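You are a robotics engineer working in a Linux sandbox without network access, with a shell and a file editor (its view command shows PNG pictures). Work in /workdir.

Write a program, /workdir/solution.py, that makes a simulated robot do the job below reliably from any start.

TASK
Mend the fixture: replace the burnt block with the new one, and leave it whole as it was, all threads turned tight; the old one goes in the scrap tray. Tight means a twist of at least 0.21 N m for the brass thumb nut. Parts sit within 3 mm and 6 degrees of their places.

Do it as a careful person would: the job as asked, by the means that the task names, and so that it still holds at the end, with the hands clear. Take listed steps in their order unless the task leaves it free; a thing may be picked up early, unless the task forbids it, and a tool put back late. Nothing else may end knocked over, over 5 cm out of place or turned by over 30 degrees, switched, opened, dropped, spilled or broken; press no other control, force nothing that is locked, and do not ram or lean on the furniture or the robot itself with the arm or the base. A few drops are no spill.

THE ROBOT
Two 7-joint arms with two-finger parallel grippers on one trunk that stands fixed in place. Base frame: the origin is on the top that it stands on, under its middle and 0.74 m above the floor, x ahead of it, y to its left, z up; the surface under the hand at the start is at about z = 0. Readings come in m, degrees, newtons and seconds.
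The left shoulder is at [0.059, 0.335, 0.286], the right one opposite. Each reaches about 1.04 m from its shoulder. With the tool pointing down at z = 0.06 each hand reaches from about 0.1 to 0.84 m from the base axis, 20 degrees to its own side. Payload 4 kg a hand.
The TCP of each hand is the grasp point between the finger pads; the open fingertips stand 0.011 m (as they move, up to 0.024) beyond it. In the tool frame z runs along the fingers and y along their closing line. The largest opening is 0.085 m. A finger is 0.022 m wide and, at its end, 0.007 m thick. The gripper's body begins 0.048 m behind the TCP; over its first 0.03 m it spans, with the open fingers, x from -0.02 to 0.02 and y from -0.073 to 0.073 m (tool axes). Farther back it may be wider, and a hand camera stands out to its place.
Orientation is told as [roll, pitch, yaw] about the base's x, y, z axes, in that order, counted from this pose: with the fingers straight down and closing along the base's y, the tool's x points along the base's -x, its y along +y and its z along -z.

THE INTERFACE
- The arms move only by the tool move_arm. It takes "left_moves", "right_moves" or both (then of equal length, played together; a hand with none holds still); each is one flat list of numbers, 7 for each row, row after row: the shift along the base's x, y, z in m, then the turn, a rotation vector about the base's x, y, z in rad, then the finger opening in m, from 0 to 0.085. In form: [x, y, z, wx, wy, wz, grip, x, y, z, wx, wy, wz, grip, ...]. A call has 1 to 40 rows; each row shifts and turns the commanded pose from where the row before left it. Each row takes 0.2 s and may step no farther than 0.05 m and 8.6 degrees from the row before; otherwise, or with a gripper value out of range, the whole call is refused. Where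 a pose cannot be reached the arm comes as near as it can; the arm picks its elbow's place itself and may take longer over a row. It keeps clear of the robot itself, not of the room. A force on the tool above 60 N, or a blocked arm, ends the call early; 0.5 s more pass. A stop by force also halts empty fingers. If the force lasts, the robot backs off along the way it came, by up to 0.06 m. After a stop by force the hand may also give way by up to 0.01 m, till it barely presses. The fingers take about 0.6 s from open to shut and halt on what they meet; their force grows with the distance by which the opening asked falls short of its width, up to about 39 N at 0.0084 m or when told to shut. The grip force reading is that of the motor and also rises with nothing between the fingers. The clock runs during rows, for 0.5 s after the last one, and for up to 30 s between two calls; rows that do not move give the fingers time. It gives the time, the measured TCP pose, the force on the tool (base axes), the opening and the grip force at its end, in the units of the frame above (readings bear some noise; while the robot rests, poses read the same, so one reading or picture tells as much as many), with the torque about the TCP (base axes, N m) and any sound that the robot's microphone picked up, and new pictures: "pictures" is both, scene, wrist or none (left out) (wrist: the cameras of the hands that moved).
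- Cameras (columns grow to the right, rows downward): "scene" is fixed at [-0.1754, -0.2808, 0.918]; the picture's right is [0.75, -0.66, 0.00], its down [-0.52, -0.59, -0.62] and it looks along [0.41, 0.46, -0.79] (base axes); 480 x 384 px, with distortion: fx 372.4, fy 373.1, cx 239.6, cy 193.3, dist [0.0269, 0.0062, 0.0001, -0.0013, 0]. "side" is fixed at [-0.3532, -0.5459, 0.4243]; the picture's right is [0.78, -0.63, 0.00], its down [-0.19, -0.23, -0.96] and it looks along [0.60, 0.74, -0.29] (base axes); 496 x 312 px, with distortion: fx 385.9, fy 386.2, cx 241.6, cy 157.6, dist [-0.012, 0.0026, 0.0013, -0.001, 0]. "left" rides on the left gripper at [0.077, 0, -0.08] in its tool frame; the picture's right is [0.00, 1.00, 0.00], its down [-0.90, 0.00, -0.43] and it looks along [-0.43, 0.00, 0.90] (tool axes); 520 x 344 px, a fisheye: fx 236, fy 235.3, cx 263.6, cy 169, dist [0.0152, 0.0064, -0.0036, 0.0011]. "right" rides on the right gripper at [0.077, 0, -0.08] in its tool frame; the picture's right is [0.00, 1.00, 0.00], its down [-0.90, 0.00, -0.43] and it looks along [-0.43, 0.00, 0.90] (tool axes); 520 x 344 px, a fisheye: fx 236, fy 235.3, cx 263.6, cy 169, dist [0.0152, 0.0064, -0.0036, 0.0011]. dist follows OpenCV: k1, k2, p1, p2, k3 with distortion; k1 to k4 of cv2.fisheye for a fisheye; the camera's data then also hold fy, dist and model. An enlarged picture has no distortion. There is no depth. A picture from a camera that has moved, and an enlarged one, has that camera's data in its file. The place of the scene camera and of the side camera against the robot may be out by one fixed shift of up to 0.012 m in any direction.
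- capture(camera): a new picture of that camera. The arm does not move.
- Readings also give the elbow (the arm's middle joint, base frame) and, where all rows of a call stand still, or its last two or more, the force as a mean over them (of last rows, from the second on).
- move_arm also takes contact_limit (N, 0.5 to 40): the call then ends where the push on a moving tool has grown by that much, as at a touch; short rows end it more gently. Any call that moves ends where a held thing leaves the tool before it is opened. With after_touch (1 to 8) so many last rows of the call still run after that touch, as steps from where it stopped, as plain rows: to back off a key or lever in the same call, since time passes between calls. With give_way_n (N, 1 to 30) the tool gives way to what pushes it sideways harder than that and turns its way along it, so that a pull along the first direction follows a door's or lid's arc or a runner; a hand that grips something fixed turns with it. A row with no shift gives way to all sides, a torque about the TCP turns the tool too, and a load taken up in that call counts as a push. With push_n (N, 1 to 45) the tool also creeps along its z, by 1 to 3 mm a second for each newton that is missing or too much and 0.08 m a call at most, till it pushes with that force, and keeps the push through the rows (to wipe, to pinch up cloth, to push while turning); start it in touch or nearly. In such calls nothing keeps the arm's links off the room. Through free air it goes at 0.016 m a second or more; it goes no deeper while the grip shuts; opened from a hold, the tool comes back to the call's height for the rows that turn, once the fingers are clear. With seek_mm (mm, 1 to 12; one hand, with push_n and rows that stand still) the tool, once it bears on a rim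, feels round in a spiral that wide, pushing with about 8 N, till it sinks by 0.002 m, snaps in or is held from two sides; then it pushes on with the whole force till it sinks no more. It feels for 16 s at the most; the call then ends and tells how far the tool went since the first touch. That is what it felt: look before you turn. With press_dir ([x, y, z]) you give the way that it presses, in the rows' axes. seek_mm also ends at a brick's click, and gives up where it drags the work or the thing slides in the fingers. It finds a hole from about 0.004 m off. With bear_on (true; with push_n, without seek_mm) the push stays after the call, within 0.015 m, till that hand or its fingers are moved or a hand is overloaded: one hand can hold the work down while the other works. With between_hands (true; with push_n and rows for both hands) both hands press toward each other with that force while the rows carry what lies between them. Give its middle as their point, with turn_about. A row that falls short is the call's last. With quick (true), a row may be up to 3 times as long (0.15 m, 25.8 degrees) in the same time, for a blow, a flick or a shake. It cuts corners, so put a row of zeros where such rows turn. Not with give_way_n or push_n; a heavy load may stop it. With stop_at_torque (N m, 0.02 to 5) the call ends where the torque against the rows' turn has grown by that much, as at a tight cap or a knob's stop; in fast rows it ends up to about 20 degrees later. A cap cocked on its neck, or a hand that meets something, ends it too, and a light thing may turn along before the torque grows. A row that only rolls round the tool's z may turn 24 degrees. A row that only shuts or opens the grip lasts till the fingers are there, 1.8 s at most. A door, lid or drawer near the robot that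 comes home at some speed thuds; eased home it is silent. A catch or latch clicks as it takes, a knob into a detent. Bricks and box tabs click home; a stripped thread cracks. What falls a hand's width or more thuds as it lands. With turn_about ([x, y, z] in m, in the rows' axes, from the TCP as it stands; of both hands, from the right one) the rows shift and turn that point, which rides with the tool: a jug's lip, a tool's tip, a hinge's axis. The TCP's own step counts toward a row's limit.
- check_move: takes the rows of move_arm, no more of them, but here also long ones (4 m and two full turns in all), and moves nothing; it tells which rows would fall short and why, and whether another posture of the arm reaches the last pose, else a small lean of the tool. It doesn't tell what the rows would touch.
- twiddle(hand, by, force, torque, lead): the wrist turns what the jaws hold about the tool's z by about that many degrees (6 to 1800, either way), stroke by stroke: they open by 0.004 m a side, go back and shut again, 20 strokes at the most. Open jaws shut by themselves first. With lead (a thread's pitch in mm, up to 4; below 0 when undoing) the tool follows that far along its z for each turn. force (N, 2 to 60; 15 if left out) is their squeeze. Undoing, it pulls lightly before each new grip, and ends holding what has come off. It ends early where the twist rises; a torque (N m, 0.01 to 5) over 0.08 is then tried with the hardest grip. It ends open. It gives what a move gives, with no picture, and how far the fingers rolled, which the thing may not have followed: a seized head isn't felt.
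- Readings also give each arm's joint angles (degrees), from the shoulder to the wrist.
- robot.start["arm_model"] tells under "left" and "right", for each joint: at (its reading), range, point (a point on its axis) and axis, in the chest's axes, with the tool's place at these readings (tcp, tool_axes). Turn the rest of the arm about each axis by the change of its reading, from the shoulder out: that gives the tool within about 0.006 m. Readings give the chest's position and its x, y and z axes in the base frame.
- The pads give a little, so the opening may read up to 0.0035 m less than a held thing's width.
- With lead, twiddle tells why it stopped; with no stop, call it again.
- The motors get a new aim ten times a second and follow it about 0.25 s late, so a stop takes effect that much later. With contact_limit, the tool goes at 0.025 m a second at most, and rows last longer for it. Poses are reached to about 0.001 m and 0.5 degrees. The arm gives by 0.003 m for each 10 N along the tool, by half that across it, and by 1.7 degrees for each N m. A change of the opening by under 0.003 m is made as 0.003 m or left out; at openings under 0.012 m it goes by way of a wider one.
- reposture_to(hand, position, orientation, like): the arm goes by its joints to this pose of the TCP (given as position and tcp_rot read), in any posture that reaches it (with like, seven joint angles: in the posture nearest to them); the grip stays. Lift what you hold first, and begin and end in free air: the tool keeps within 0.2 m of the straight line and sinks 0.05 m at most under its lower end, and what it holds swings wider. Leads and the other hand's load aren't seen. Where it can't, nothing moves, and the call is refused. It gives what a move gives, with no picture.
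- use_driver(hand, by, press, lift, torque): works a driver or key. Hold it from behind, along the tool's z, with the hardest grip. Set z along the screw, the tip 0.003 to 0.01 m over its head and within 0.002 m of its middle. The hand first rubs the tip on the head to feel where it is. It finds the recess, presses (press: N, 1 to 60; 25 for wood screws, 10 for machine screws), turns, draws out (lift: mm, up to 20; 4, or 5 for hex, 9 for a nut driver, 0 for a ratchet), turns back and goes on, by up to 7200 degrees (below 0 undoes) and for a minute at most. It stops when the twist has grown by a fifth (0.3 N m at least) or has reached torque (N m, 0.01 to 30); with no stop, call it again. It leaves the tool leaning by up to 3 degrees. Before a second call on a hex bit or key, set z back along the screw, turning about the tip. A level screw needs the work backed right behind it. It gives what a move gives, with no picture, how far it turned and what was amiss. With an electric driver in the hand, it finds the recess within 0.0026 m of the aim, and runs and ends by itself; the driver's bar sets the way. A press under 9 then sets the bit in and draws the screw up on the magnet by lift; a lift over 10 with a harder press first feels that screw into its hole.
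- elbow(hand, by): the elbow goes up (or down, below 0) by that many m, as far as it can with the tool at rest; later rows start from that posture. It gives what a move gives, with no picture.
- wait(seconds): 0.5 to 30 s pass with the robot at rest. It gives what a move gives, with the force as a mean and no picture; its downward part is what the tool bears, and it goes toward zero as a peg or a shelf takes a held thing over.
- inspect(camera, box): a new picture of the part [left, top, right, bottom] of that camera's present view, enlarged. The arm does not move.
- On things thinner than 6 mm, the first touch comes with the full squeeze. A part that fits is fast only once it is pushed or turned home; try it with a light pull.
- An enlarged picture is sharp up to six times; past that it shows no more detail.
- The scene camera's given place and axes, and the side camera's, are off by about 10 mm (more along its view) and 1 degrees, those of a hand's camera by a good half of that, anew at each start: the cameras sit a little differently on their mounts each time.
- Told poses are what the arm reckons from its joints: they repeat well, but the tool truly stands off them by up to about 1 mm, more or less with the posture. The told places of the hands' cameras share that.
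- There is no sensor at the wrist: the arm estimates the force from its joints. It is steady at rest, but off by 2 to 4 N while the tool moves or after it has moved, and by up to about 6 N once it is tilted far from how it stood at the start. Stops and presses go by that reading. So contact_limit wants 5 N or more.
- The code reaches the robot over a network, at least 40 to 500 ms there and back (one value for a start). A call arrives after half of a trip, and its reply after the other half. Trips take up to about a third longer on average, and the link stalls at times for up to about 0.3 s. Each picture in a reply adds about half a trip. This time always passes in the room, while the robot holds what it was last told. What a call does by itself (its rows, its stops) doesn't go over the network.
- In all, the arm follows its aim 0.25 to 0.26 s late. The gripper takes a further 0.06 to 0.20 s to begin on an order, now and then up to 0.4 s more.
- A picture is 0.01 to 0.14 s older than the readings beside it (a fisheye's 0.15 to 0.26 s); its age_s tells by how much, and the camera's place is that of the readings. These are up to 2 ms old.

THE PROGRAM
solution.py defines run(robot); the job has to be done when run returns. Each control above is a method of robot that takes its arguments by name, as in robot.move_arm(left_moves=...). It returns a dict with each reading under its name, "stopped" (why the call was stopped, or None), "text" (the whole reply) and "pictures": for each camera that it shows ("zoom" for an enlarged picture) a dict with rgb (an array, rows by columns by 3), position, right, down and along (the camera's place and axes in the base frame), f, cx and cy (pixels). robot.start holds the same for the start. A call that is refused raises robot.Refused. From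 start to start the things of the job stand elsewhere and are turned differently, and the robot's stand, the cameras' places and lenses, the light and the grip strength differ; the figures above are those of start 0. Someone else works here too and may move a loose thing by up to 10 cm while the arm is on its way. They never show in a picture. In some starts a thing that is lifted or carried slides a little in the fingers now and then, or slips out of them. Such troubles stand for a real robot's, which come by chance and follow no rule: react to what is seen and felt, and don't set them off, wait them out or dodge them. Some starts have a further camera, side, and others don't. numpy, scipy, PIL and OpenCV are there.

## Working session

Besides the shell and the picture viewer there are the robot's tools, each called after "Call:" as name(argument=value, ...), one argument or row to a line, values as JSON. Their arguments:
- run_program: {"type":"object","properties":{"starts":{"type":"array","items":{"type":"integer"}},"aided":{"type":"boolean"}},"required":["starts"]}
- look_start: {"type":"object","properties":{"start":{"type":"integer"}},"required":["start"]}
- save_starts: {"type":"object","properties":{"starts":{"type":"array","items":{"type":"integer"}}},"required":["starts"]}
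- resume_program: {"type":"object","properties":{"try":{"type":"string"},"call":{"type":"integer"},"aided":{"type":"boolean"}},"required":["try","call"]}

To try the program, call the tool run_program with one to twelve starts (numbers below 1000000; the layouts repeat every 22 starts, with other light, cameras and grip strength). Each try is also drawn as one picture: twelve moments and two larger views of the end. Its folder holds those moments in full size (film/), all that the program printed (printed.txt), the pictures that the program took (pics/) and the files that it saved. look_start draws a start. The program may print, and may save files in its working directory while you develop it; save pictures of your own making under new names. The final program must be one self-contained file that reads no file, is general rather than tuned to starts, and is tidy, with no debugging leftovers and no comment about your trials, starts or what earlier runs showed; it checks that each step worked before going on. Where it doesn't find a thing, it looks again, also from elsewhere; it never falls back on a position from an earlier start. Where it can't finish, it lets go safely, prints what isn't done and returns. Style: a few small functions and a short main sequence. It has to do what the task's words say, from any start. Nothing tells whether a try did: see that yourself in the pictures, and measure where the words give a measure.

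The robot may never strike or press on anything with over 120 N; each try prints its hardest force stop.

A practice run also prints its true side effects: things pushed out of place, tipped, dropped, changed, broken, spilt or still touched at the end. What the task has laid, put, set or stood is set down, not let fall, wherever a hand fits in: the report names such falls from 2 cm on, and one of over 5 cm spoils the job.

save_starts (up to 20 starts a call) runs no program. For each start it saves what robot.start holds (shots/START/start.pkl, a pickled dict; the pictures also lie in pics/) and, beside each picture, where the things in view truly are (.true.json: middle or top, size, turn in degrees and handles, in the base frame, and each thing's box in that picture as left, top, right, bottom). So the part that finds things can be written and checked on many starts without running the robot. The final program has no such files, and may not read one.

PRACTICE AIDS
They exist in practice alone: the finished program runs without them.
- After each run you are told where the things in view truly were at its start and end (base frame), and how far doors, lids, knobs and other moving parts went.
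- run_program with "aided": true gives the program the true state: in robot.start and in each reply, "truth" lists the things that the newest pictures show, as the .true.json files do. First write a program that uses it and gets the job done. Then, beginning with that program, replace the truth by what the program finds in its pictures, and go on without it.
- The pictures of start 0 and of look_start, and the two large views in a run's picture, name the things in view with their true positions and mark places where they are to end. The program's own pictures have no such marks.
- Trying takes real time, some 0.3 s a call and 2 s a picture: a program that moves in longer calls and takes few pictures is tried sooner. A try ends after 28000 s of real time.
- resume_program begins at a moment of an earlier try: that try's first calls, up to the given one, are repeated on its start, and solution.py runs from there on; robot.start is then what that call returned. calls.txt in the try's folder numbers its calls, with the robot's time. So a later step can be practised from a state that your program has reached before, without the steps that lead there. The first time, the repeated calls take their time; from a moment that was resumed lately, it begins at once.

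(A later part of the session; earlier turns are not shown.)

```bash
cd /workdir/dev; cat p3.py; sed -n 1,260p p4.py
```

```text
class Bench:
    """A map of the bench top: where it is bare, and how high things stand on it."""
    CELL, CORNER, SHAPE = 0.0025, np.array([-0.25, -0.9]), (300, 760)

    def __init__(self):
        self.places = (self.CORNER + grid(*map(np.arange, self.SHAPE)) * self.CELL).reshape(*self.SHAPE, 2)
        self.bare, self.parts, self.kept, (x, y) = np.zeros(self.SHAPE, bool), [], [], self.places.transpose(2, 0, 1)
        # Nothing passes over the arms' feet or the mast, and the hand is wary of coming near them.
        self.tall = np.any([self.distance(foot - [back, 0]) < 0.049 for foot in FEET for back in (0, 0.03)], 0) | ((x < 0.031) & (abs(y) < 0.031))
        # The arms' shoulders and the furniture on the wall overhang the bench.
        self.ceiling = np.select([np.minimum(*map(self.distance, FEET)) < 0.062, x > 0.38], [0.23, 0.28], 9)
        self.fixed = np.select([self.tall | (x < 0.065) & (abs(y) < 0.025), self.distance([0, 0]) < 0.055], [0.12, 0.07])

    def distance(self, place):
        return norm(self.places - place, axis=-1)

    def cells(self, points):
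        index = ((points[..., :2] - self.CORNER) / self.CELL).round().astype(int).clip(0, np.array(self.SHAPE) - 1)
        return index[..., 0], index[..., 1]

    def from_above(self, view, image, z):
        pixels = view.project(np.c_[self.places.reshape(-1, 2), np.broadcast_to(z, self.SHAPE).ravel()])
        return np.nan_to_num(view.sample(image, pixels.reshape(*self.SHAPE, 2)))

    def widened(self, image, margin):
        return cv2.dilate(np.float32(image), cv2.getStructuringElement(cv2.MORPH_ELLIPSE, (2 * round(margin / self.CELL) + 1,) * 2))

    def cover(self, points, margin=0.0):
        """The cells under these points' convex hull."""
        cover = np.zeros(self.SHAPE, np.uint8)
        cv2.fillConvexPoly(cover, cv2.convexHull(np.int32(np.c_[self.cells(points)[::-1]])), 1)
        return self.widened(cover, margin) > 0

    def note_bare(self, view):
        """Adds the wide, smooth stretches of the bench's colour in this picture."""
        light = np.log(cv2.GaussianBlur(view.rgb.mean(2), (0, 0), 0.8) + 6)
        smooth = self.from_above(view, np.float32((view.classes['bench'] > 0.5) & (np.hypot(*np.gradient(light)) < 0.035)), 0) > 0.5
        rays = self.places - view.camera[:2, 3]
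        for foot in FEET - view.camera[:2, 3]:
            smooth &= norm(rays * (rays @ foot / (rays ** 2).sum(-1)).clip(0, 1)[..., None] - foot, axis=-1) > 0.05
        labels, count = ndimage.label(ndimage.binary_opening(smooth, iterations=2))
        each = np.arange(count + 1)
        bright = ndimage.mean(self.from_above(view, view.classes['silver'].clip(0, 1), 0), labels, each)
        self.bare |= ((np.bincount(labels.ravel()) * self.CELL ** 2 > 0.015) & (bright < 0.6) & (each > 0))[labels]

    def note_strangers(self, eyes):
        """Takes all else that isn't bare, or hidden by a part, for a thing that stands the higher the wider it is."""
        known = np.zeros(self.SHAPE, bool)
        for points in (part.points() for part in self.parts):
            eye = min(eyes, key=lambda eye: norm(eye - points[0]))
            known |= self.cover(np.vstack([points, eye + (points - eye) * eye[2] / (eye[2] - points[:, 2:])]), 0.03)
        height = 0.02 + 3 * ndimage.distance_transform_edt(~self.bare) * self.CELL
        behind_stand = abs(self.places[..., 0] + 0.06) < 0.06
        self.fixed = np.maximum(self.fixed, np.select([self.bare | known, behind_stand], [0, height.clip(0, 0.05)], height))

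    def tops(self, parts):
        """How high these parts stand, cell by cell."""
        tops = np.zeros(self.SHAPE)
        for part in parts:
            cover = self.cover(part.points()) * part.points()[:, 2].max()
            if 'tray' in part.name:
                cover[ndimage.binary_erosion(cover, iterations=2)] = 0.004
            tops = np.maximum(tops, cover)
        return tops

    def update(self, without=None, margin=0.01):
        """Maps how high all but this part and the held ones stand, with a margin and with a wider one."""
        lying = [part for part in self.parts if part is not without and not isinstance(part.on, Arm)]
        tops = np.maximum(self.fixed, self.tops(lying))
        self.heights = np.maximum(self.widened(tops * ~self.tall, margin), self.tall)
        self.wary = np.maximum(self.widened(tops, 0.01), self.widened(self.tall, 0.038))

    def room(self, points, headroom=0.0):
        """How far these points, as a group, stand above what lies under them; -1 if they meet an overhang."""
        cells, z = self.cells(points), points[..., 2]
        return np.where(z + headroom > self.ceiling[cells], -1, z - self.heights[cells]).min(-1)

    def near(self, points):
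        """The share of these points that come near something."""
        return (points[..., 2] < self.wary[self.cells(points)]).mean(-1)

    def way_out(self, part):
        """The short shift that takes the part farthest from all that stands higher than its underside."""
        free, ways = self.heights < part.points()[:, 2].min() + 0.006, circle(0.04, 0, 16)
        room = ndimage.distance_transform_edt(free) - ndimage.distance_transform_edt(~free)
        return ways[sum(room[self.cells(placed(part.frame, part.solid) + share * ways[:, None])].min(1) for share in (0.5, 1)).argmax()]

    def spots(self, part, lie):
        """Frames on bare bench where the part lies that way, well away from all else and from where it is, the nearest first."""
        taken = [other.points() for other in self.parts if other is not part] + [points for width, points in self.kept if width != part.width]
        taken = np.any([self.cover(points, 0.015) for points in taken], 0)
        room = ndimage.distance_transform_edt(self.bare & ~taken & (self.fixed == 0) & (self.places[..., 0] > -0.07)) * self.CELL
        places = self.places[::7, ::7][((room > part.width / 2 + 0.012) & (self.places[..., 0] < 0.32))[::7, ::7]]
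        spots = shift(*places.T[..., None], yaw=np.arange(0, 6.28, np.pi / (8 if part.round else 12))).reshape(-1, 4, 4) @ lie
        spots = spots[(room[self.cells(placed(spots, part.solid))].min(-1) > 0.012) & (apart(spots, part.frame) > 0.015)]
        return spots[np.argsort(apart(spots, part.frame))]

    def search(self, views, part, lie, where=True, level=None):
        """The score and frame with which the part and its riders stand out best in these cells, on that level or else on what lies there."""
        mean = lambda image, kernel: cv2.filter2D(np.float32(image), -1, np.float32(kernel / kernel.sum()))
        shown = lambda colour, z: np.mean([self.from_above(view, view.classes[colour].clip(0, 1), z) for view in views], 0)
        group = [(part, np.eye(4))] + [(rider, rider.local) for rider in self.parts if rider.on is part and rider.colour in ('blue', 'yellow')]
        others = [other for other in self.parts if part not in (other, other.on) and not other.lost]
        tops, found = self.tops(others) * (part.seat is not None), []
        floor = tops if level is None else np.full(self.SHAPE, level)
        trust = where * (self.places[..., 0] < 0.39) * np.select([self.fixed == 0, self.fixed < 0.07], [1, 0.6])
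        for other in others:
            if other.colour == part.colour:
                trust[self.cover(other.points(), 0.005)] = 0
            elif other.colour == 'brown' and part.colour == 'black':  # The scorch is black, too.
                trust[self.cover(other.points(), 0.005)] *= 0.45
        colours = [shown(one.colour, floor + lie[2, 3] + at[2, 3]) * trust for one, at in group]
        bare = np.maximum(shown('bench', 0), tops > 0)
        for turned in shift(yaw=np.arange(0, 0.1 if part.round and abs(lie[2, 2]) > 0.9 else np.pi, 0.1)) @ lie:
            shapes = [self.cover(placed(turned @ at, one.corners) + [*self.places[64, 64], 0])[:129, :129] for one, at in group]
            bands = [self.widened(shape, 0.03) - self.widened(shape, 0.012) for shape in shapes]
            score = np.mean([mean(colour, shape) - mean(colour, band) for colour, shape, band in zip(colours, shapes, bands)], 0)
            score *= np.sqrt(mean(bare, bands[0]).clip(0.1))
            found.append((score.max(), shift(*self.places.reshape(-1, 2)[score.argmax()], floor.flat[score.argmax()]) @ turned))
        return best(found)


class Job:
    """The things of the job and the steps that handle them."""

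    def __init__(self, robot):
        self.robot, self.bench, self.arm, self.main, self.shunned, self.decoys = robot, Bench(), None, None, [], []
        self.arms = [Arm(robot, side) for side in ('left', 'right')]
        self.tray = Part('scrap tray', 'orange', (0.16, 0.12, 0.03), 0.015)
        self.base = Part('fixture base', 'orange', (0.216, 0.116, 0), 0.052)
        self.new, self.burnt = (Part(name, colour, (0.072, 0.04, 0.024), 0.012, [(0.02, 90, 0), (0.036, 0, 90), (0.018, 0, 180)], [shift(yaw=np.pi / 2)],
                                     shift(z=0.012), 0.003, 0.008) for name, colour in (('new block', 'yellow'), ('burnt block', 'brown')))
        self.plate = Part('nest plate', 'blue', (0.18, 0.052, 0.008), 0.004, [], [], shift(z=0.029), 0.0025, 0.064)
        self.bar = Part('press bar', 'silver', (0.1795, 0.0355, 0), 0.026, [(0.02, 49, 0), (0.02, -49, 0)], [], shift(z=0.073), 0.019, 0.026)
        self.spacers = [Part('spacer', 'black', (0.02, 0.02, 0.03), 0.015, [(0.01, 0, 90)], [shift(roll=np.pi / 2)],
                             shift(x, z=0.048), 0.009, 0.056) for x in POSTS]
        self.nuts = [Part('thumb nut', 'yellow', (0.028, 0.028, 0.0106), 0.0107, [(0.013, 0, -90), (0.013, 0, 90), (0.0053, 0, 180)],
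                          [shift(z=-0.0027, roll=np.pi / 2)], shift(x, z=0.0907), 0.008, 0.009, boss=0.0072) for x in POSTS]
        posts = [Part('post', None, (0.008, 0.008, 0), 0, seat=shift(x, z=0.089)) for x in POSTS]
        guides = [Part('guide', 'black', (0.02, 0.052, 0), 0, seat=shift(x, z=0.012)) for x in (-0.032, 0.032)]
        self.riders = [self.burnt, self.plate, self.bar, *self.spacers, *self.nuts, *posts, *guides]
        for part in self.riders:
            part.on, part.local = self.base, shift(z=-THREAD * (part in self.nuts)) @ part.seat

    # Finding things

    def survey(self):
        """Maps the bench from above, finds the things and chooses the arm for the fixture."""
        views, bench = [], self.bench
        for arm in self.arms:
            arm.draw_in()
            view = arm.look()
            arm.bench_colour = view.commonest(grid(np.linspace(-0.03, 0.3, 20), np.linspace(-0.35, 0.35, 50) - 0.25 * arm.sense, [0]))
            views.append(View(view.picture, arm))
            bench.note_bare(views[-1])
        for arm in self.arms:
            arm.park()
        for part, riders in ((self.tray, []), (self.base, self.riders), (self.new, [])):
            bench.parts += [part, *riders]
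            score, at = best(bench.search([view], part, part.lies[0]) for view in views)
            part.note(shift(*at[:2, 3], yaw=pose_of(at)[5]) @ part.lies[0])
        bench.note_strangers([view.camera[:3, 3] for view in views])
        ease = lambda arm, *parts: min(0.2, *(arm.posture(part.frame @ part.turns @ part.holds[0])[1].max() for part in parts))
        self.main = max(self.arms, key=lambda arm: 10 * ease(arm, self.burnt, *self.spacers) + (ease(arm, self.new) > 0) / 2
                        + min(len(self.spots(self.plate, self.plate.lies[0], [arm])) / 80, 1))

    def calibrate(self, thing, arm):
        """Looks at a thing from several sides to learn how the camera sits on the hand."""
        self.regain(thing)
        views, values, end = [], np.zeros(9), 0.7 * thing.corners[:, 0].max()
        for x, z, wrist in ((0, 0.19, 0), (0, 0.19, 2.1), (-end, 0.16, 1), (end, 0.16, -1), (0, 0.19, -2.1)):
            self.travel(arm, self.upright(arm, shift(z=z) @ thing.frame @ shift(x), wrist, 0.01), OPEN)
            views.append(arm.look(thing.points()))
            thing.note(thing.fit(views[-1:], thing.frame, reach=0.02)[1], thing.on)
        start, details = thing.frame, [thing] + [part for part in (self.bar, *self.nuts) if part.on is thing]
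        edges = [(view, np.eye(4), view.edges(thing, thing.refit([view], start, (0, 1, 2, 5))[1], 0.001)) for view in views]
        for reach in (0.003, 0.0015, 0):
            def residue(values):
                at, mount = moved(start, values[6:], (0, 1, 5)), frame(values[:6])
                return np.concatenate([edge[3] * view.misfit(edge, at @ seat, view.told @ mount) for view, seat, edge in edges] + [0.01 * values])

            values = optimize.least_squares(residue, values, loss='cauchy', f_scale=0.0003, x_scale=0.01, gtol=1e-14).x
            arm.mount = frame(values[:6])
            thing.note(moved(start, values[6:], (0, 1, 5)), thing.on)
            views = [View(view.picture, arm) for view in views]
            edges = [(view, inv(thing.frame) @ part.frame, view.edges(part, part.frame, reach)) for view in views for part in details]
        arm.calibrated = np.median([thing.fit([view], thing.frame)[0] for view in views]) > 0.5 and (abs(values[:6]) < 0.02 + 0.03 * (np.arange(6) > 2)).all()
        if not arm.calibrated:
            arm.mount, thing.lost = np.eye(4), 1
            raise Trouble(f'the {thing.name} is not where it was')
        return True

    def locate(self, part, enough=0.55, tries=12):
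        """Looks whether a thing is still in its place, and notes that place more exactly."""
        part = self.base if part.on is self.base else part
        seen, at = part.refit([self.arm.look(part.points())], part.frame, tries=tries)
        if seen < enough:
            part.lost = 1
            raise Trouble(f'the {part.name} is not where it was')
        if seen > 0.5:
            part.note(at, part.on)

    def support(self, part, at):
        """The base if the part is seated in that frame, the tray if it lies in there, else None."""
        if part in (self.tray, self.base):
            return None
        x, y, z = (inv(self.base.frame @ part.seat) @ at)[:3, 3]
        if np.hypot(x, y) < 0.003 and -0.003 - THREAD * (part in self.nuts) < z < 0.003 and lean(at @ part.turns).min() < 0.1:
            return self.base
        return self.tray if (abs(placed(inv(self.tray.frame) @ at, part.corners)) < [0.082, 0.062, 0.07]).all() else None

    def look_round(self, at, points=None):
        """Pictures of that place from three sides, by the arm that is at work unless that is too far for it."""
        able = [self.arm or self.main] + [arm for arm in self.arms if arm.calibrated]
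        views, arm = [], min(able, key=lambda arm: max(norm(at[:2, 3] - arm.shoulder[:2]), 0.75))
        for wrist in np.array([-2, 0, 2]) * np.sign(-arm.joints[6] or 1) + RANDOM.uniform(-0.4, 0.4):
            self.travel(arm, self.upright(arm, shift(*at[:2, 3], 0.2), wrist, 0.03 if points is not None else 0.08), OPEN)
            views.append(arm.look(points))
        return views

    def guesses(self, part, views, where):
        """Scores and frames for the part in each way that it may lie in these cells, and for its being caught on the fixture."""
        if part.seat is None or not self.arm.calibrated:
            return [self.bench.search(views, part, part.lies[0], where)]
        level = (self.base.frame @ part.seat - part.lies[0])[2, 3] + 0.01
        return [*(self.bench.search(views, part, lie, where) for lie in part.lies),
                self.bench.search(views, part, part.lies[0], where & self.bench.cover(self.base.points(), 0.02), level)]

    def examine(self, part, views, at):
        """The frame that suits close pictures of a place best, a level one if that will do, and how much of the outline is seen."""
        guesses = self.guesses(part, views, self.bench.distance(at[:2, 3]) < 0.03 + norm(part.corners[0]))
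        found = [part.refit(views, start, tries=6) for score, start in guesses if score > 0 or start is guesses[0][1]]
        if len(guesses) == 1:
            return found[0]
        found.append(part.fit(views, self.base.frame @ part.seat, (0, 1, 2, 5)))
        seen, at = best([(found[0][0] + 0.05, found[0][1]), *found])
        if seen < 0.75:
            leaning = best(part.refit(views, start, range(6), 30 // len(found)) for _, start in found)
            seen, at = best([(seen, at), (leaning[0] - 0.12, leaning[1])])
        if 'block' in part.name and sum(view.pins(at @ shift(roll=np.pi)) - view.pins(at) for view in views) > 0:
            at = at @ shift(roll=np.pi)
        return seen, at

    def find(self, part):
        """Looks for a lost thing, first widely, then closely, and notes how it lies. Each new try looks from elsewhere."""
        bench, tries = self.bench, part.lost - 1
        part.lost += 1
        views = self.look_round(shift(*RANDOM.uniform(-0.05, 0.05, 2) * min(tries, 3)) @ part.frame)
        decoys = [bench.distance(decoy) > max(0.025, part.corners[:, 0].max() / 2) for decoy in self.decoys]
        near = best(self.guesses(part, views, np.all([bench.distance(part.frame[:2, 3]) < 0.2 + 0.1 * tries, *decoys], 0)))[1]
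        seen, at = self.examine(part, self.look_round(near, placed(near, part.corners * 1.3)), near)
        if seen < max(0.6 - 0.08 * tries, 0.3) or placed(at, part.corners)[:, 2].min() < -0.005:
            self.decoys = [*self.decoys[-1:], near[:2, 3]]
            raise Trouble(f'the {part.name} is not to be seen')
        self.decoys = []
        part.note(at, self.support(part, at))

    def regain(self, *things):
        for thing in things:
            if thing and thing.lost:
                self.find(thing)

    # Planning and moving

    def failures(self, hands):
        """How often the present step has failed with the hand about there."""
        return sum((apart(hands, other) < 0.06) & (abs(hands - other).max((-1, -2)) < 0.2) for other in self.shunned)

    def cost(self, arm, hands, widths, tilt=0.8, spare=0.0):
        """How awkward these frames of the hand are for grips that wide; infinite where it would touch something or fall short."""
        ease = np.minimum(arm.posture(hands)[1], arm.posture(shift(z=HOVER) @ hands)[1])
        failed = self.failures(hands)
        cost = np.where((ease > spare) & (lean(hands) < tilt) & (failed < 3), (0.35 - ease).clip(0) * (1 + 4 * lean(hands)) + 0.3 * failed, np.inf)
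        for width in np.unique(widths):
            these = (cost < np.inf) & (widths == width)
            points = placed(hands[these], hand_points(width))
            cost[these] += np.where(self.bench.room(points, 0.15) > 0, 2 * self.bench.near(points) ** 0.5, np.inf)
        return cost

    def upright(self, arm, at, wrist, leeway=0.0):
        """A pose there, or with some leeway nearby, with the fingers down and the last joint near that angle."""
        self.bench.update(margin=0.005)
        around = np.vstack([[0, 0, 0], *(circle(times * leeway, 0, 8) for times in (1, 2, 4, 8))])
        hands = shift(*(at[:3, 3] + around).T[..., None], yaw=np.arange(0, 6.28, 0.1)).reshape(-1, 4, 4)
        cost = self.cost(arm, hands, 0.036).clip(0, 99) + abs(arm.posture(hands)[0][:, 6] - wrist)
        return arm.pose_for(hands[np.argmin(cost + 15 * apart(hands @ shift(-leeway / 2), at))])

    def served(self, spots, part, arms):
        """Some of the spots where all these arms take the part easily: from above or, if it is tipped, aslant so as to right it."""
        self.bench.update(part)
        for arm in arms * (len(spots) > 0):
            holds, tipped, slope = part.plain_holds, lean(spots[0]), (spots[0] @ part.plain_holds)[:, 2]
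            if tipped > 0.1:
                holds = holds[(lean(holds) < tipped - 0.45) & (slope[:, 2] > 0.7) & ((slope[:, 0] < -0.6) | (abs(slope[:, 0] - 0.5) < 0.1))]
            else:
                holds = holds[(lean(holds) < 0.1) & (part.span(holds) == part.width)]
            cost = self.cost(arm, shift(z=0.003 * tipped) @ spots[:, None] @ holds, part.span(holds), spare=0.1 + 0.06 * tipped)
            spots = spots[(cost < 0.6).any(1)]
            if not len(spots):
                break
        return spots[np.isin(np.arange(len(spots)) + 1, np.geomspace(1, len(spots) + 1, 4000).astype(int))]

    def spots(self, part, lie, arms):
        return self.served(self.bench.spots(part, lie), part, arms)

    def keep_room(self):
        """Keeps spots free for the long parts, and one where a block can go from one hand to the other."""
        for part, arms in ((self.plate, [self.main]), (self.bar, [self.main]), (self.new, self.arms)):
            self.bench.kept += [(part.width, placed(spot, part.corners)) for spot in self.spots(part, part.lies[0], arms)[:1]]

    def plan(self, part, goals, on=None):
        """The arm, hold and goal that move the part with the least tilt and travel; None if there are none."""
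        self.bench.update(part, 0.0025)
        held, fixture, found = part.on in self.arms, self.base in (on, part.on), [(-np.inf, None)]
        turns, holds = (part.turns[:1], inv(part.local)[None]) if held else (part.turns, part.holds)
        widths, tilt, slant = part.span(holds), 0.6 if fixture else 0.8, np.arccos((goals[:, 2, :3] @ holds[:, :3, 2].T).clip(-1, 1))
        for arm in [part.on] if held else [self.main] if fixture else self.arms:
            starts = part.frame @ turns[:, None] @ holds
            wrist = arm.posture(starts)[0][..., 6]
            first = 0 * wrist if held else self.cost(arm, starts, widths, tilt) + lean(starts) + part.hold_costs + 0.01 * abs(wrist - arm.joints[6])
            rough = first.min(0) + slant + apart(goals, part.frame)[:, None] + 0.6 * (arm is not self.arm)
            rough[(slant > tilt + 0.3 * (on is None)) | (fixture & (widths != part.width))] = np.inf
            order = np.argsort(rough, axis=None)[:np.isfinite(rough).sum()]
            for batch in range(0, len(order), 12000):
                goal, hold = np.unravel_index(order[batch:batch + 12000], rough.shape)
                ends, turn = eased(goals[goal] @ holds[hold]), first.argmin(0)[hold]
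                total = rough[goal, hold] + self.cost(arm, shift(z=0.002 * (on is None)) @ ends, widths[hold], tilt) + 0.04 * abs(arm.posture(ends)[0][:, 6] - wrist[turn, hold])
                i = total.argmin()
                if total[i] < np.inf:
                    found.append((-total[i], (arm, turns[turn[i]] @ holds[hold[i]], goals[goal[i]] @ inv(turns[turn[i]]))))
                    break
        return best(found)[1]

    def travel(self, arm, goal, gap=None):
        """Takes the hand to the goal, or as far above it as is clear, by the lowest and shortest of some arcs."""
        if arm is not self.arm:
            self.retire()
            arm.reposture(arm.home)
            arm.reposture(arm.door(frame(goal)))
            self.arm = arm
        arm.gap, share, bench = min(gap or arm.gap, OPEN), np.linspace(0, 1, 70)[:, None], self.bench
        bench.update()
        load = [placed(part.local, part.solid * [1.1, 1.1, 1]) for part in bench.parts if part.on is arm]
        points = np.vstack([hand_points(arm.gap, 0) * [0.94, 0.94, 1], *load])
        bows = grid([0, 0.04, -0.05, 0.09, 0.15, 0.22], [0, 0.07, -0.07], [0, 0.06, 0.12, 0.2], [0], [0], [0])
        paths = []
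        for turned, tilted in ((share, 1), ((2 * share - 0.5).clip(0, 1), (abs(4 * share - 2) - 1).clip(0))):  # It may straighten to turn.
            ways = arm.aim + share * (goal - arm.aim) + np.sin(np.pi * share) ** 0.7 * bows[:, None]
            bearing = np.unwrap(np.arctan2(*(ways[..., :2] - arm.shoulder[:2]).T[::-1]).T)[..., None]
            ways[..., 3:] = arm.aim[3:] + turned * (goal - arm.aim)[3:]
            ways[..., 3:5] *= tilted
            ways[..., 5:] += bearing - bearing[:, :1] - turned * (bearing[:, -1:] - bearing[:, :1])
            paths += list(ways)
        paths = np.array(paths)
        for _ in range(2):
            lift, (joints, ease) = (0.018 - bench.room(placed(frame(paths), points))).clip(0), arm.posture(frame(paths))
            blocked = (lift > 0.3) | (ease < -0.25)
            z = paths[..., 2] + lift * ~blocked
            paths[..., 2] = np.minimum(np.maximum.accumulate(z, 1), np.maximum.accumulate(z[:, ::-1], 1)[:, ::-1])
        barred = (blocked & ~np.logical_and.accumulate(blocked, 1)).any(1) | blocked[:, -1]  # A way may begin in a bad place.
        barred |= abs(np.diff(joints[..., 6])).max(1) > 3
        lengths = norm(np.diff(paths[..., :3], axis=1), axis=2).sum(1)
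        risk = 3 * bench.near(placed(frame(paths), points)) ** 0.5 + len(load) * 0.3 * bench.widened(bench.fixed > 0, 0.05)[bench.cells(paths)]
        risk += 30 * (blocked | (ease < 0)) + 5 * self.failures(frame(paths))
        way = np.argmin(lengths + 2 * z.max(1) + (0.3 - ease.min(1)).clip(0) + risk.mean(1) + 99 * barred)
        if barred[way]:
            raise Trouble('there is no clear way')
        count = int(max(lengths[way] / 0.028, abs(np.diff(paths[way, :, 3:], axis=0)).sum() / 0.135)) + 1
        path = paths[way, np.linspace(0, len(share) - 1, count + 1).round().astype(int)]
        path[:, 2] = ndimage.maximum_filter1d(path[:, 2], 3)
        for leg in np.array_split(path, len(path) // 8 + 1):
            if not arm.move(*leg, leg[-1]):
                self.shunned.insert(0, arm.frame)
                raise Trouble('the arm was stopped on its way')
            arm.tuck()

    def retire(self):
        if self.arm:
            self.travel(self.arm, self.arm.door(self.arm.frame))
            self.arm.reposture(self.arm.home)
```

```bash
cd /workdir/dev; sed -n 260,520p p4.py; cat dbg.py drop.py lg.sh build.sh
```

```text
            self.arm.reposture(self.arm.home)
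            self.arm.park()
        self.arm = None

    # Handling things

    def lower(self, arm, pose):
        if not (arm.move(pose, contact_limit=12) and arm.settle(pose)):
            raise Trouble('the fingers met something')

    def pick(self, arm, part, hold, doubt):
        """Takes the part in that hold and lifts it clear of its place. Without doubt about that place, it may be out of sight."""
        hand, width = part.frame @ hold, part.span(hold)
        above = part.points()[:, 2].max() + 0.012 - placed(hand, hand_points(width))[:, 2].min()
        self.travel(arm, raised(arm.pose_for(hand) + above * slanted_up(hand), max(HOVER - above, 0)), width + SLACK)
        self.locate(part, 0.55 * doubt)
        if apart(part.frame @ hold, hand) > 0.008:
            raise Trouble(f'the {part.name} has been moved')
        arm.settle(arm.pose_for(part.frame @ hold) + above * slanted_up(hand))
        if part.on is not self.base:
            self.locate(part, 0.3 * doubt)
        pose = arm.pose_for(part.frame @ hold)
        self.lower(arm, pose)
        arm.grip(width - 0.009)
        self.bench.update(part)
        lift = 0.012 - min(self.bench.room(placed(part.frame, part.solid)), 0)
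        before, part.on, part.local = (part.on, part.local), arm, inv(hold)
        if not arm.holds(part):
            raise Trouble(f'the fingers missed the {part.name}')
        if not arm.move(raised(pose, lift), contact_limit=18):
            if arm.holds(part):
                arm.move(pose, contact_limit=12)
                part.on, part.local, part.lost = *before, 1
            raise Trouble(f'the {part.name} did not come away')

    def sink(self, arm, part, down, entry):
        """Lowers the held part till it rests, feeling for the way in where it catches; True if it got down."""
        for _ in range(3):
            if not arm.holds(part) or arm.move(down, down, contact_limit=10, step=0.003) or arm.pose[2] < down[2] + 0.003:
                break
            if entry and arm.holds(part):
                arm.read(self.robot.move_arm(**{arm.side + '_moves': [0.0] * 6 + [arm.gap]}, push_n=8, seek_mm=4, press_dir=[0, 0, -1]), new_aim=True)
                down[:2] = arm.pose[:2]
        return arm.holds(part) and arm.pose[2] < down[2] + 0.014

    def put(self, arm, part, goal, on):
        """Sets the held part down in the goal frame: on the base, in the tray or on the bench, and looks if it rests so."""
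        entry, seat = part.entry * (on is self.base), inv(on.frame) @ goal if on else goal
        self.travel(arm, raised(arm.pose_for(eased(goal @ inv(part.local))), entry + (0.06 if on is self.tray else 0.02)))
        if on and part not in (self.plate, self.bar):  # These two hide the base.
            self.locate(on, 0.35)
        seen, at = part.fit([arm.look(part.points())], part.frame, [2])
        if seen > 0.55 and at[2, 3] < part.frame[2, 3] - 0.002:
            part.note(at, arm)
        goal = on.frame @ seat if on else goal
        down = arm.pose_for(eased(goal @ inv(part.local)))
        arm.settle(raised(down, entry + 0.012))
        if not self.sink(arm, part, down, entry):
            self.base.lost = int(entry > 0)
            raise Trouble(f'the {part.name} did not go down')
        high = arm.pose[2] > down[2] + 0.0035
        part.note(goal, on)
        arm.release()
        seen, at = part.refit([arm.look(part.points())], goal)
        if seen < 0.45 or (self.support(part, at) is not on if on else high):
            part.lost = 1
            raise Trouble(f'the {part.name} does not rest where it was put')
        part.note(goal if entry else at, on)
        if entry:
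            self.locate(on, 0.35)

    def drag(self, part):
        """Draws a part that is hemmed in toward the open, with the shut fingertips pressed on it."""
        self.bench.update(part, 0.0025)
        way = self.bench.way_out(part)
        along, pitch, yaw = grid([0, 0.6, -0.6, 0.9, -0.9], [0, 0.26, -0.26, 0.52, -0.52], np.arange(0, 6.28, 0.13)).T
        points = placed(part.frame, along[:, None] * [(np.ptp(part.corners[:, 0]) - part.width) / 2, 0, 0])
        hands = shift(*points.T, pitch=pitch, yaw=yaw) @ shift(z=finger_reach(0))
        costs = [self.cost(arm, hands, 0) + self.cost(arm, shift(*way) @ hands, 0) for arm in self.arms] + lean(hands) + 2 * abs(along)
        if costs.min() < np.inf:
            arm = self.arms[costs.min(1).argmin()]
            pose = arm.pose_for(hands[costs.min(0).argmin()])
            self.travel(arm, raised(pose, HOVER), 0.001)
            arm.move(pose, pose, contact_limit=6)
            arm.move(arm.aim, arm.aim + np.r_[way, 0, 0, 0], step=0.003, push_n=6, press_dir=[0, 0, -1])
            arm.aim = arm.pose

    def bring(self, part, goals=None, on=None):
        """Brings the part into one of the goal frames on a thing, or else to a free spot. Where that takes
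        unscrewing, a new grip or a turn over first, it does only that and returns nothing true."""
        held, doubt = part.on in self.arms, not part.lost
        if not held:
            self.regain(self.base, on, part)
        if on and part.on is on:
            return True
        if part in self.nuts and part.on is self.base:
            return self.undo(part)
        plan, takers = on and not held and self.plan(part, on.frame @ goals, on), self.arms if on is self.tray else [self.main]
        detours = (self.plan(part, self.spots(part, lie, arms)) for lie in part.lies for arms in (takers, []))
        arm, hold, goal = plan or next(filter(None, detours), [None] * 3)
        if not arm:
            if not part.on:
                self.drag(part)
            part.lost = int(not held)
            raise Trouble(f'there is no way to move the {part.name}')
        if not arm.calibrated:
            return not self.calibrate(part, arm)
        if not held:
            self.shunned.append(part.frame @ hold)
            self.pick(arm, part, hold, doubt)
            self.shunned.pop()
        self.shunned.append(eased(goal @ hold))
        self.put(arm, part, goal, on if plan else None)
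        self.shunned.pop()
        return bool(plan) if on else part.stands()

    def stage(self, part):
        """Leaves the new block where the main arm takes it easily, or brings it to such a place."""
        return (part.stands() and len(self.served(part.frame[None], part, [self.main]))) or self.bring(part)

    def recover(self, part):
        """Gets the hand clear after a step that went wrong."""
        arm = self.arm
        if part.on is arm and not arm.holds(part):
            part.on, part.local, part.lost = None, shift(*arm.pose[:2]) @ part.lies[0], 1
        if part.on is not arm:
            arm.grip(max(arm.gap, min(arm.opening + SLACK, OPEN)))
        up = np.r_[arm.aim[:2], max(arm.aim[2], min(arm.aim[2] + 0.07, 0.2)), arm.aim[3:]]
        away = up[:2] - FEET[norm(FEET - up[:2], axis=1).argmin()]
        arm.move(up, up) or arm.move(up + np.r_[0.2 * away, 0, 0, 0, 0])
        arm.tuck()

    def insist(self, step, part, *where):
        """Repeats a step, getting clear after each mishap, till it is done."""
        self.shunned, reason = [], f'the {part.name} could not be moved'
        for _ in range(16):
            try:
                if step(part, *where):
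                    return
            except (Trouble, self.robot.Refused) as trouble:
                reason = trouble
                self.recover(part)
        raise Trouble(reason)

    # Threads

    def sweep(self, nut):
        """The hand's poses at both ends of the longest clear stroke round a nut, the undoing way."""
        middle = self.upright(self.main, nut.frame @ nut.holds[0], 0)
        poses = middle + np.linspace(-2.4, 2.4, 49)[:, None] * [0, 0, 0, 0, 0, 1]
        poses[:, 5] -= self.main.sense * self.main.posture(frame(middle))[0][6]
        self.bench.update(nut)
        runs = ndimage.label(self.cost(self.main, frame(poses), nut.width) < np.inf)[0]
        return poses[runs == np.bincount(runs, runs > 0).argmax()][[0, -1]]

    def strokes(self, nut, sense, most):
        """Turns a nut off (sense 1) or on (-1) by strokes of the wrist; tells the turns after each, still gripping."""
        arm = self.main
        self.travel(arm, raised(self.sweep(nut).mean(0), HOVER), nut.width + SLACK)
        self.locate(nut)
        first, last = self.sweep(nut)[::sense]
        middle, stroke, left = (first + last) / 2, (last - first)[5] / 2 / np.pi, (nut.seat - nut.local)[2, 3]
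        rise = lambda turns: np.clip(turns * LEAD, left - THREAD, left)
        arm.settle(raised(middle, 0.025))
        self.lower(arm, middle)
        for done in np.arange(0, sense * most, stroke):
            arm.move(raised(first, rise(done)), gap=nut.width + 0.012)
            arm.grip(nut.width - 0.006)
            if not arm.holds(nut):
                nut.lost = 1
                raise Trouble('the fingers missed a thumb nut')
            arm.move(raised(last, rise(done + stroke)))
            yield abs(done + stroke)
            arm.grip(nut.width + 0.012)
        arm.move(raised(first.clip(middle - 1, middle + 1), rise(done + stroke)))

    def undo(self, nut):
        """Unscrews a nut till it comes away in the hand."""
        arm, top, left = self.main, (self.base.frame @ nut.seat @ nut.holds[0])[2, 3], (nut.seat - nut.local)[2, 3]
        for turns in self.strokes(nut, 1, 10):
            if turns > 0.9 + left / LEAD and (arm.move(raised(arm.aim, 0.02), contact_limit=10) or arm.pose[2] > top + 0.008):
                nut.on, nut.local = arm, inv(nut.holds[0])
                return
        raise Trouble('a thumb nut does not come off')

    def twist(self, nut, torque):
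        """Turns the nut on by a third of a turn; True if the twist rose to that torque."""
        arm, start = self.main, self.main.aim
        reply = self.robot.twiddle(hand=arm.side, by=120, lead=LEAD * 1000, torque=torque)
        arm.read(reply, new_aim=True)
        lowest = (self.base.frame @ nut.seat @ nut.holds[0])[2, 3] - THREAD
        arm.move(np.r_[start[:2], max(arm.pose[2], lowest), start[3:]], gap=nut.width + 0.012)
        return 'rose to the torque' in (reply['stopped'] or '')

    def tighten(self, nut):
        """Screws a nut on till the twist is well over the tight one, and looks whether it is down on the bar."""
        if not self.bring(nut, nut.seat @ nut.turns, self.base):
            return False
        for _ in self.strokes(nut, -1, 4.2):
            pass
        tight = any(self.twist(nut, TIGHT) for _ in range(14))
        for torque in [TIGHT, TIGHT, 2 * TIGHT] * tight:
            self.twist(nut, torque)
        arm, nut.local = self.main, shift(z=-THREAD) @ nut.seat
        arm.release()
        self.locate(nut)
        seen, at = nut.fit([arm.look(nut.points())], nut.frame, (0, 1))
        if not tight or seen < 0.45 or apart(at, nut.frame) > 0.0025:
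            nut.lost = 1
            raise Trouble('a thumb nut is not tight')
        return True

    def let_go(self):
        """Sets down whatever a hand still holds and takes the hands away."""
        arm = self.arm
        if any(part.on is arm for part in self.bench.parts if arm):
            arm.move(np.r_[arm.aim[:2], 0.01, arm.aim[3:]], contact_limit=8)
            arm.release()


def tray_places(part):
    """Frames for the part on the tray's floor, any way up and well inside its walls."""
    inside = grid([0, -0.015, 0.015, -0.03, 0.03], [0, -0.015, 0.015], np.arange(0, 6.2, np.pi / 6))
    goals = np.vstack([shift(inside[:, 0], inside[:, 1], -0.011, yaw=inside[:, 2]) @ lie for lie in part.lies])
    return goals[(np.abs(placed(goals, part.corners)[..., :2]) < [0.06, 0.04]).all((1, 2))]


def run(robot):
    job = Job(robot)
    stack = [job.plate, *job.spacers, job.bar]
    try:
        job.survey()
        job.insist(job.calibrate, job.base, job.main)
        job.keep_room()
        job.insist(job.stage, job.new)
        for part in [*job.nuts, *stack[::-1]]:
            job.insist(job.bring, part)
        job.insist(job.bring, job.burnt, tray_places(job.burnt), job.tray)
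        for part in [job.new, *stack, *job.nuts]:
            job.insist(job.bring, part, part.seat @ part.turns, job.base)
        for nut in job.nuts:
            job.insist(job.tighten, nut)
        job.retire()
    except (Trouble, robot.Refused) as trouble:
        job.let_go()
        print('The fixture is not mended:', trouble)


# ---- debug wrappers (dev only) ----
import pickle, time, functools, warnings
warnings.filterwarnings('ignore', message='Gimbal')
np.set_printoptions(suppress=True, linewidth=200)
_f = open('log.txt', 'w')
def log(*a): print(*a, file=_f, flush=True)
TRUTH, STATE = {}, dict(tag='', part=None, job=None, t=0)
NAMES = {'nest plate': 'blue nest plate', 'spacer': 'black spacer', 'thumb nut': 'brass thumb nut'}
RISE = {'fixture base': 0.019, 'new block': 0.003, 'burnt block': 0.003, 'nest plate': 0.002, 'press bar': -0.013, 'thumb nut': -0.0027}
def note_truth(reply):
    seen = {}
    for t in reply.get('truth', []) or []:
        if 'drawer' not in t['name'] and 'centre' in t: seen.setdefault(t['name'], []).append(t)
    TRUTH.update(seen)
def show(part, at=None):
    at = part.frame if at is None else at
    c = (at @ [0, 0, RISE.get(part.name, 0), 1])[:3]; ts = TRUTH.get(NAMES.get(part.name, part.name), []); out = ''
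    if ts:
        t = min(ts, key=lambda t: np.linalg.norm(c - t['centre']))
        out = f"e {((t['centre'] - c) * 1000).round(1)}" + ('' if part.round else f" yaw {(t['yaw'] - np.degrees(pose_of(at)[5]) + 90) % 180 - 90:.1f}") + f" tilt {t.get('tilt')}"
    return f"{part.name} {(c * 1000).round().astype(int)} lean {np.degrees(lean(at)):.0f} {out}"
class Spy:
    def __init__(s, robot): s.r = robot; s.start = robot.start; s.Refused = robot.Refused
    def __getattr__(s, name):
        def call(**k):
            try: reply = getattr(s.r, name)(**k)
            except s.r.Refused as e: log('REFUSED', name, str(e)[:300]); raise
            note_truth(reply); STATE['n'] = STATE.get('n', 0) + 1
            side = k.get('hand') or ('left' if 'left_moves' in k else 'right' if 'right_moves' in k else None)
            if side:
                get = lambda n: np.array(reply[side + '_' + n]); STATE['t'] = reply['time']
                extra = [l for l in reply['text'].split('\n') if not l.startswith(('left_', 'right_', 'chest', 'time', 'stop')) and 'joints allow' not in l]
                log('  ', side[0], STATE['n'], reply['time'], (get('position') * 1000).round(1), get('tcp_rot'), 'F', get('force'), 'T', get('wrist_torque')[2], 'o', round(float(get('opening')) * 1000, 1), get('gripper_force'),
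                    'q', get('joint angles').round().astype(int), *([f'!{name}'] if name == 'twiddle' else ['!seek'] if 'seek_mm' in k else []), (reply['stopped'] or '').split('; the comm')[0].replace('the force on the tool changed by as much as was asked', 'CONTACT'), *[e[:300] for e in extra])
                if 'left the tool' in (reply['stopped'] or ''): print('DROP', STATE['part'].name, STATE['tag'], get('position'))
            return reply
        return call
def wrap_method(cls, name, before=None, after=None):
    inner = getattr(cls, name)
    @functools.wraps(inner)
    def outer(*a, **k):
        old = STATE['tag']
        if before: before(*a, **k)
        try: out = inner(*a, **k)
        except Trouble as t:
            if not getattr(t, 'told', 0): t.told = 1; log('TROUBLE', t, '|', show(STATE['part']) if STATE['part'] else ''); STATE.setdefault('troubles', []).append(str(t))
            raise
        finally: STATE['tag'] = old
        if after: after(out, *a, **k)
        return out
    setattr(cls, name, outer)
def tagged(name, which=0):
    def before(job, *a, **k):
        STATE['tag'] = name; STATE['job'] = job
        if which is not None: STATE['part'] = a[which]
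        if name in ('bring', 'undo', 'tighten', 'find', 'drag'): log('==', name, a[0].name, STATE['t'])
    return before
def kept(view, arm, points=None):
    part = STATE['part']
    if part is None or not hasattr(view, 'picture'): return
    job = STATE['job']
    with open('kept.pkl', 'ab') as f:
        pickle.dump(dict(tag=STATE['tag'], name=part.name, at=part.frame, mount=arm.mount, colour=arm.bench_colour, hand=arm.frame, truth=dict(TRUTH), zoom=points is not None, side=arm.side,
                         parts=[(p.name, p.frame, p is part, p.on is job.base) for p in job.bench.parts], fixed=job.bench.fixed.astype(np.float16) if STATE['tag'] == 'find' and points is None else None,
                         picture={k: v for k, v in view.picture.items() if k != 'rgb'}, png=cv2.imencode('.png', view.picture['rgb'])[1]), f)
wrap_method(Arm, 'look', after=kept)
wrap_method(Part, 'fit', after=lambda out, part, views, at, *a, **k: STATE['tag'] not in ('calibrate', 'refit') and log('fit', STATE['tag'], len(views), show(part, out[1]), 'by', ((out[1] - at)[:3, 3] * 1000).round(1), 'seen', round(out[0], 2)))
wrap_method(Part, 'refit', lambda *a, **k: STATE.update(tag='refit'), lambda out, part, views, at, *a, **k: log('refit', STATE['tag'], len(views), *a[1:], show(part, out[1]), 'by', ((out[1] - at)[:3, 3] * 1000).round(1), 'seen', round(out[0], 2)))
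wrap_method(Bench, 'search', after=lambda out, bench, views, part, *a: log('search', show(part, out[1]), round(float(out[0]), 2)))
wrap_method(Job, 'survey', tagged('survey', None), lambda out, job: log('main', job.main.side))
wrap_method(Job, 'calibrate', tagged('calibrate'), lambda out, job, thing, arm: log('calib', arm.side, show(thing), (pose_of(arm.mount) * 1000).round(1)))
wrap_method(Job, 'keep_room', after=lambda out, job: log('kept', [(w, p.mean(0).round(2)) for w, p in job.bench.kept]))
wrap_method(Job, 'plan', after=lambda out, job, part, goals, on=None: log('plan', len(goals), *([out[0].side, 'from', pose_of(part.frame @ out[1]).round(2), 'to', pose_of(out[2] @ out[1]).round(2)] if out else ['none'])))
wrap_method(Job, 'travel')
for n in ('bring', 'undo', 'tighten', 'locate', 'drag'): wrap_method(Job, n, tagged(n))
wrap_method(Job, 'find', tagged('find'), lambda out, job, part: log('FOUND', show(part)))
for n in ('pick', 'put'): wrap_method(Job, n, tagged(n, 1))
_run = run
def run(robot):
    try: _run(Spy(robot))
    except Exception as e:
        import traceback; log(traceback.format_exc()); print('CRASH', repr(e)[:150], [(f.name, f.lineno) for f in traceback.extract_tb(e.__traceback__) if f.name != 'outer'][-3:])
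    print('t', STATE['t'], 'troubles', len(STATE.get('troubles', [])), sorted({t[:32] for t in STATE.get('troubles', [])})[:5])

# ---- forced drops (dev only) ----
CHANCE = {'thumb nut': 0.3, 'spacer': 0.3, 'nest plate': 0.75, 'press bar': 0.0, 'new block': 0.9, 'burnt block': 0.7}
_get = Spy.__getattr__
def _getattr(s, name):
    call = _get(s, name)
    if name != 'move_arm': return call
    def move(**k):
        key = [n for n in k if n.endswith('_moves')][0]; rows = np.reshape(k[key], (-1, 7))
        if not STATE.get('armed') or STATE['tag'] not in ('put', 'pick') or STATE['part'].on not in STATE['job'].arms: return call(**k)
        if STATE['rng'].random() > (0.45 if len(rows) > 3 and 'contact_limit' not in k else 0.15): return call(**k)
        STATE['armed'] = 0; gap = rows[0, 6]; rows = np.vstack([rows, [[0] * 6 + [gap]] * 3])[:int(STATE['rng'].integers(1, len(rows) + 1)) + 3].copy(); rows[-3:, 6] = min(gap + 0.022, 0.085)
        if 'contact_limit' in k: rows[-3:, :6] = 0
        call(**{key: rows.ravel().tolist()}); reply = dict(call(**{key: [0.0] * 6 + [gap]})); reply['stopped'] = 'the held thing left the tool'
        log('FORCED', STATE['part'].name, np.round(reply[key[:-5] + 'position'], 3)); STATE['dropped'] = 1
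        return reply
    return move
Spy.__getattr__ = _getattr
_insist = Job.insist
def insist(job, step, part, *where):
    if step.__name__ == 'tighten': return
    rng = STATE.setdefault('rng', np.random.default_rng(int(job.robot.start['pictures']['scene']['rgb'].sum()) + SEED))
    STATE.update(armed=step.__name__ == 'bring' and rng.random() < CHANCE[part.name], dropped=0, first=None); n = len(STATE.setdefault('troubles', [])); t = STATE['t']
    try: _insist(job, step, part, *where); out = 'ok'
    except Trouble as e:
        out = 'FAIL'; job.let_go()
        if part.on in job.arms: part.note(part.frame)
    if STATE['dropped'] or len(STATE['troubles']) > n: log('OUT', out, part.name, 'back' if where else 'off', 'drop' * STATE['dropped'], round(STATE['t'] - t), '|', STATE['first'], '|', [x.replace(part.name, '')[:24] for x in STATE['troubles'][n + STATE['dropped']:]][:5])
    if out == 'FAIL': raise Trouble('stop')
Job.insist = insist
def _first(out, job, part):
    if not STATE.get('first'): STATE['first'] = show(part)[len(part.name):]
wrap_method(Job, 'find', after=_first)
SEED = 3
#!/bin/bash
# lg.sh run [width]: short log
grep -v -E "^   [lr] .*\] $" runs/$1/log.txt | sed 's/ q \[[^]]*\]//; s/  */ /g; s/\[ /[/g; s/stopped in row/row/; s/([a-z]* hand)//' | cut -c1-${2:-170}
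#!/bin/bash
# build.sh [final]: solution.py with or without the debug wrappers
cd /workdir; cat dev/p0.py dev/p1.py dev/p2.py dev/p3.py dev/p4.py > solution.py; wc -l solution.py
[ "$1" = final ] || cat dev/dbg.py $1 >> solution.py; python3 -m py_compile solution.py
```

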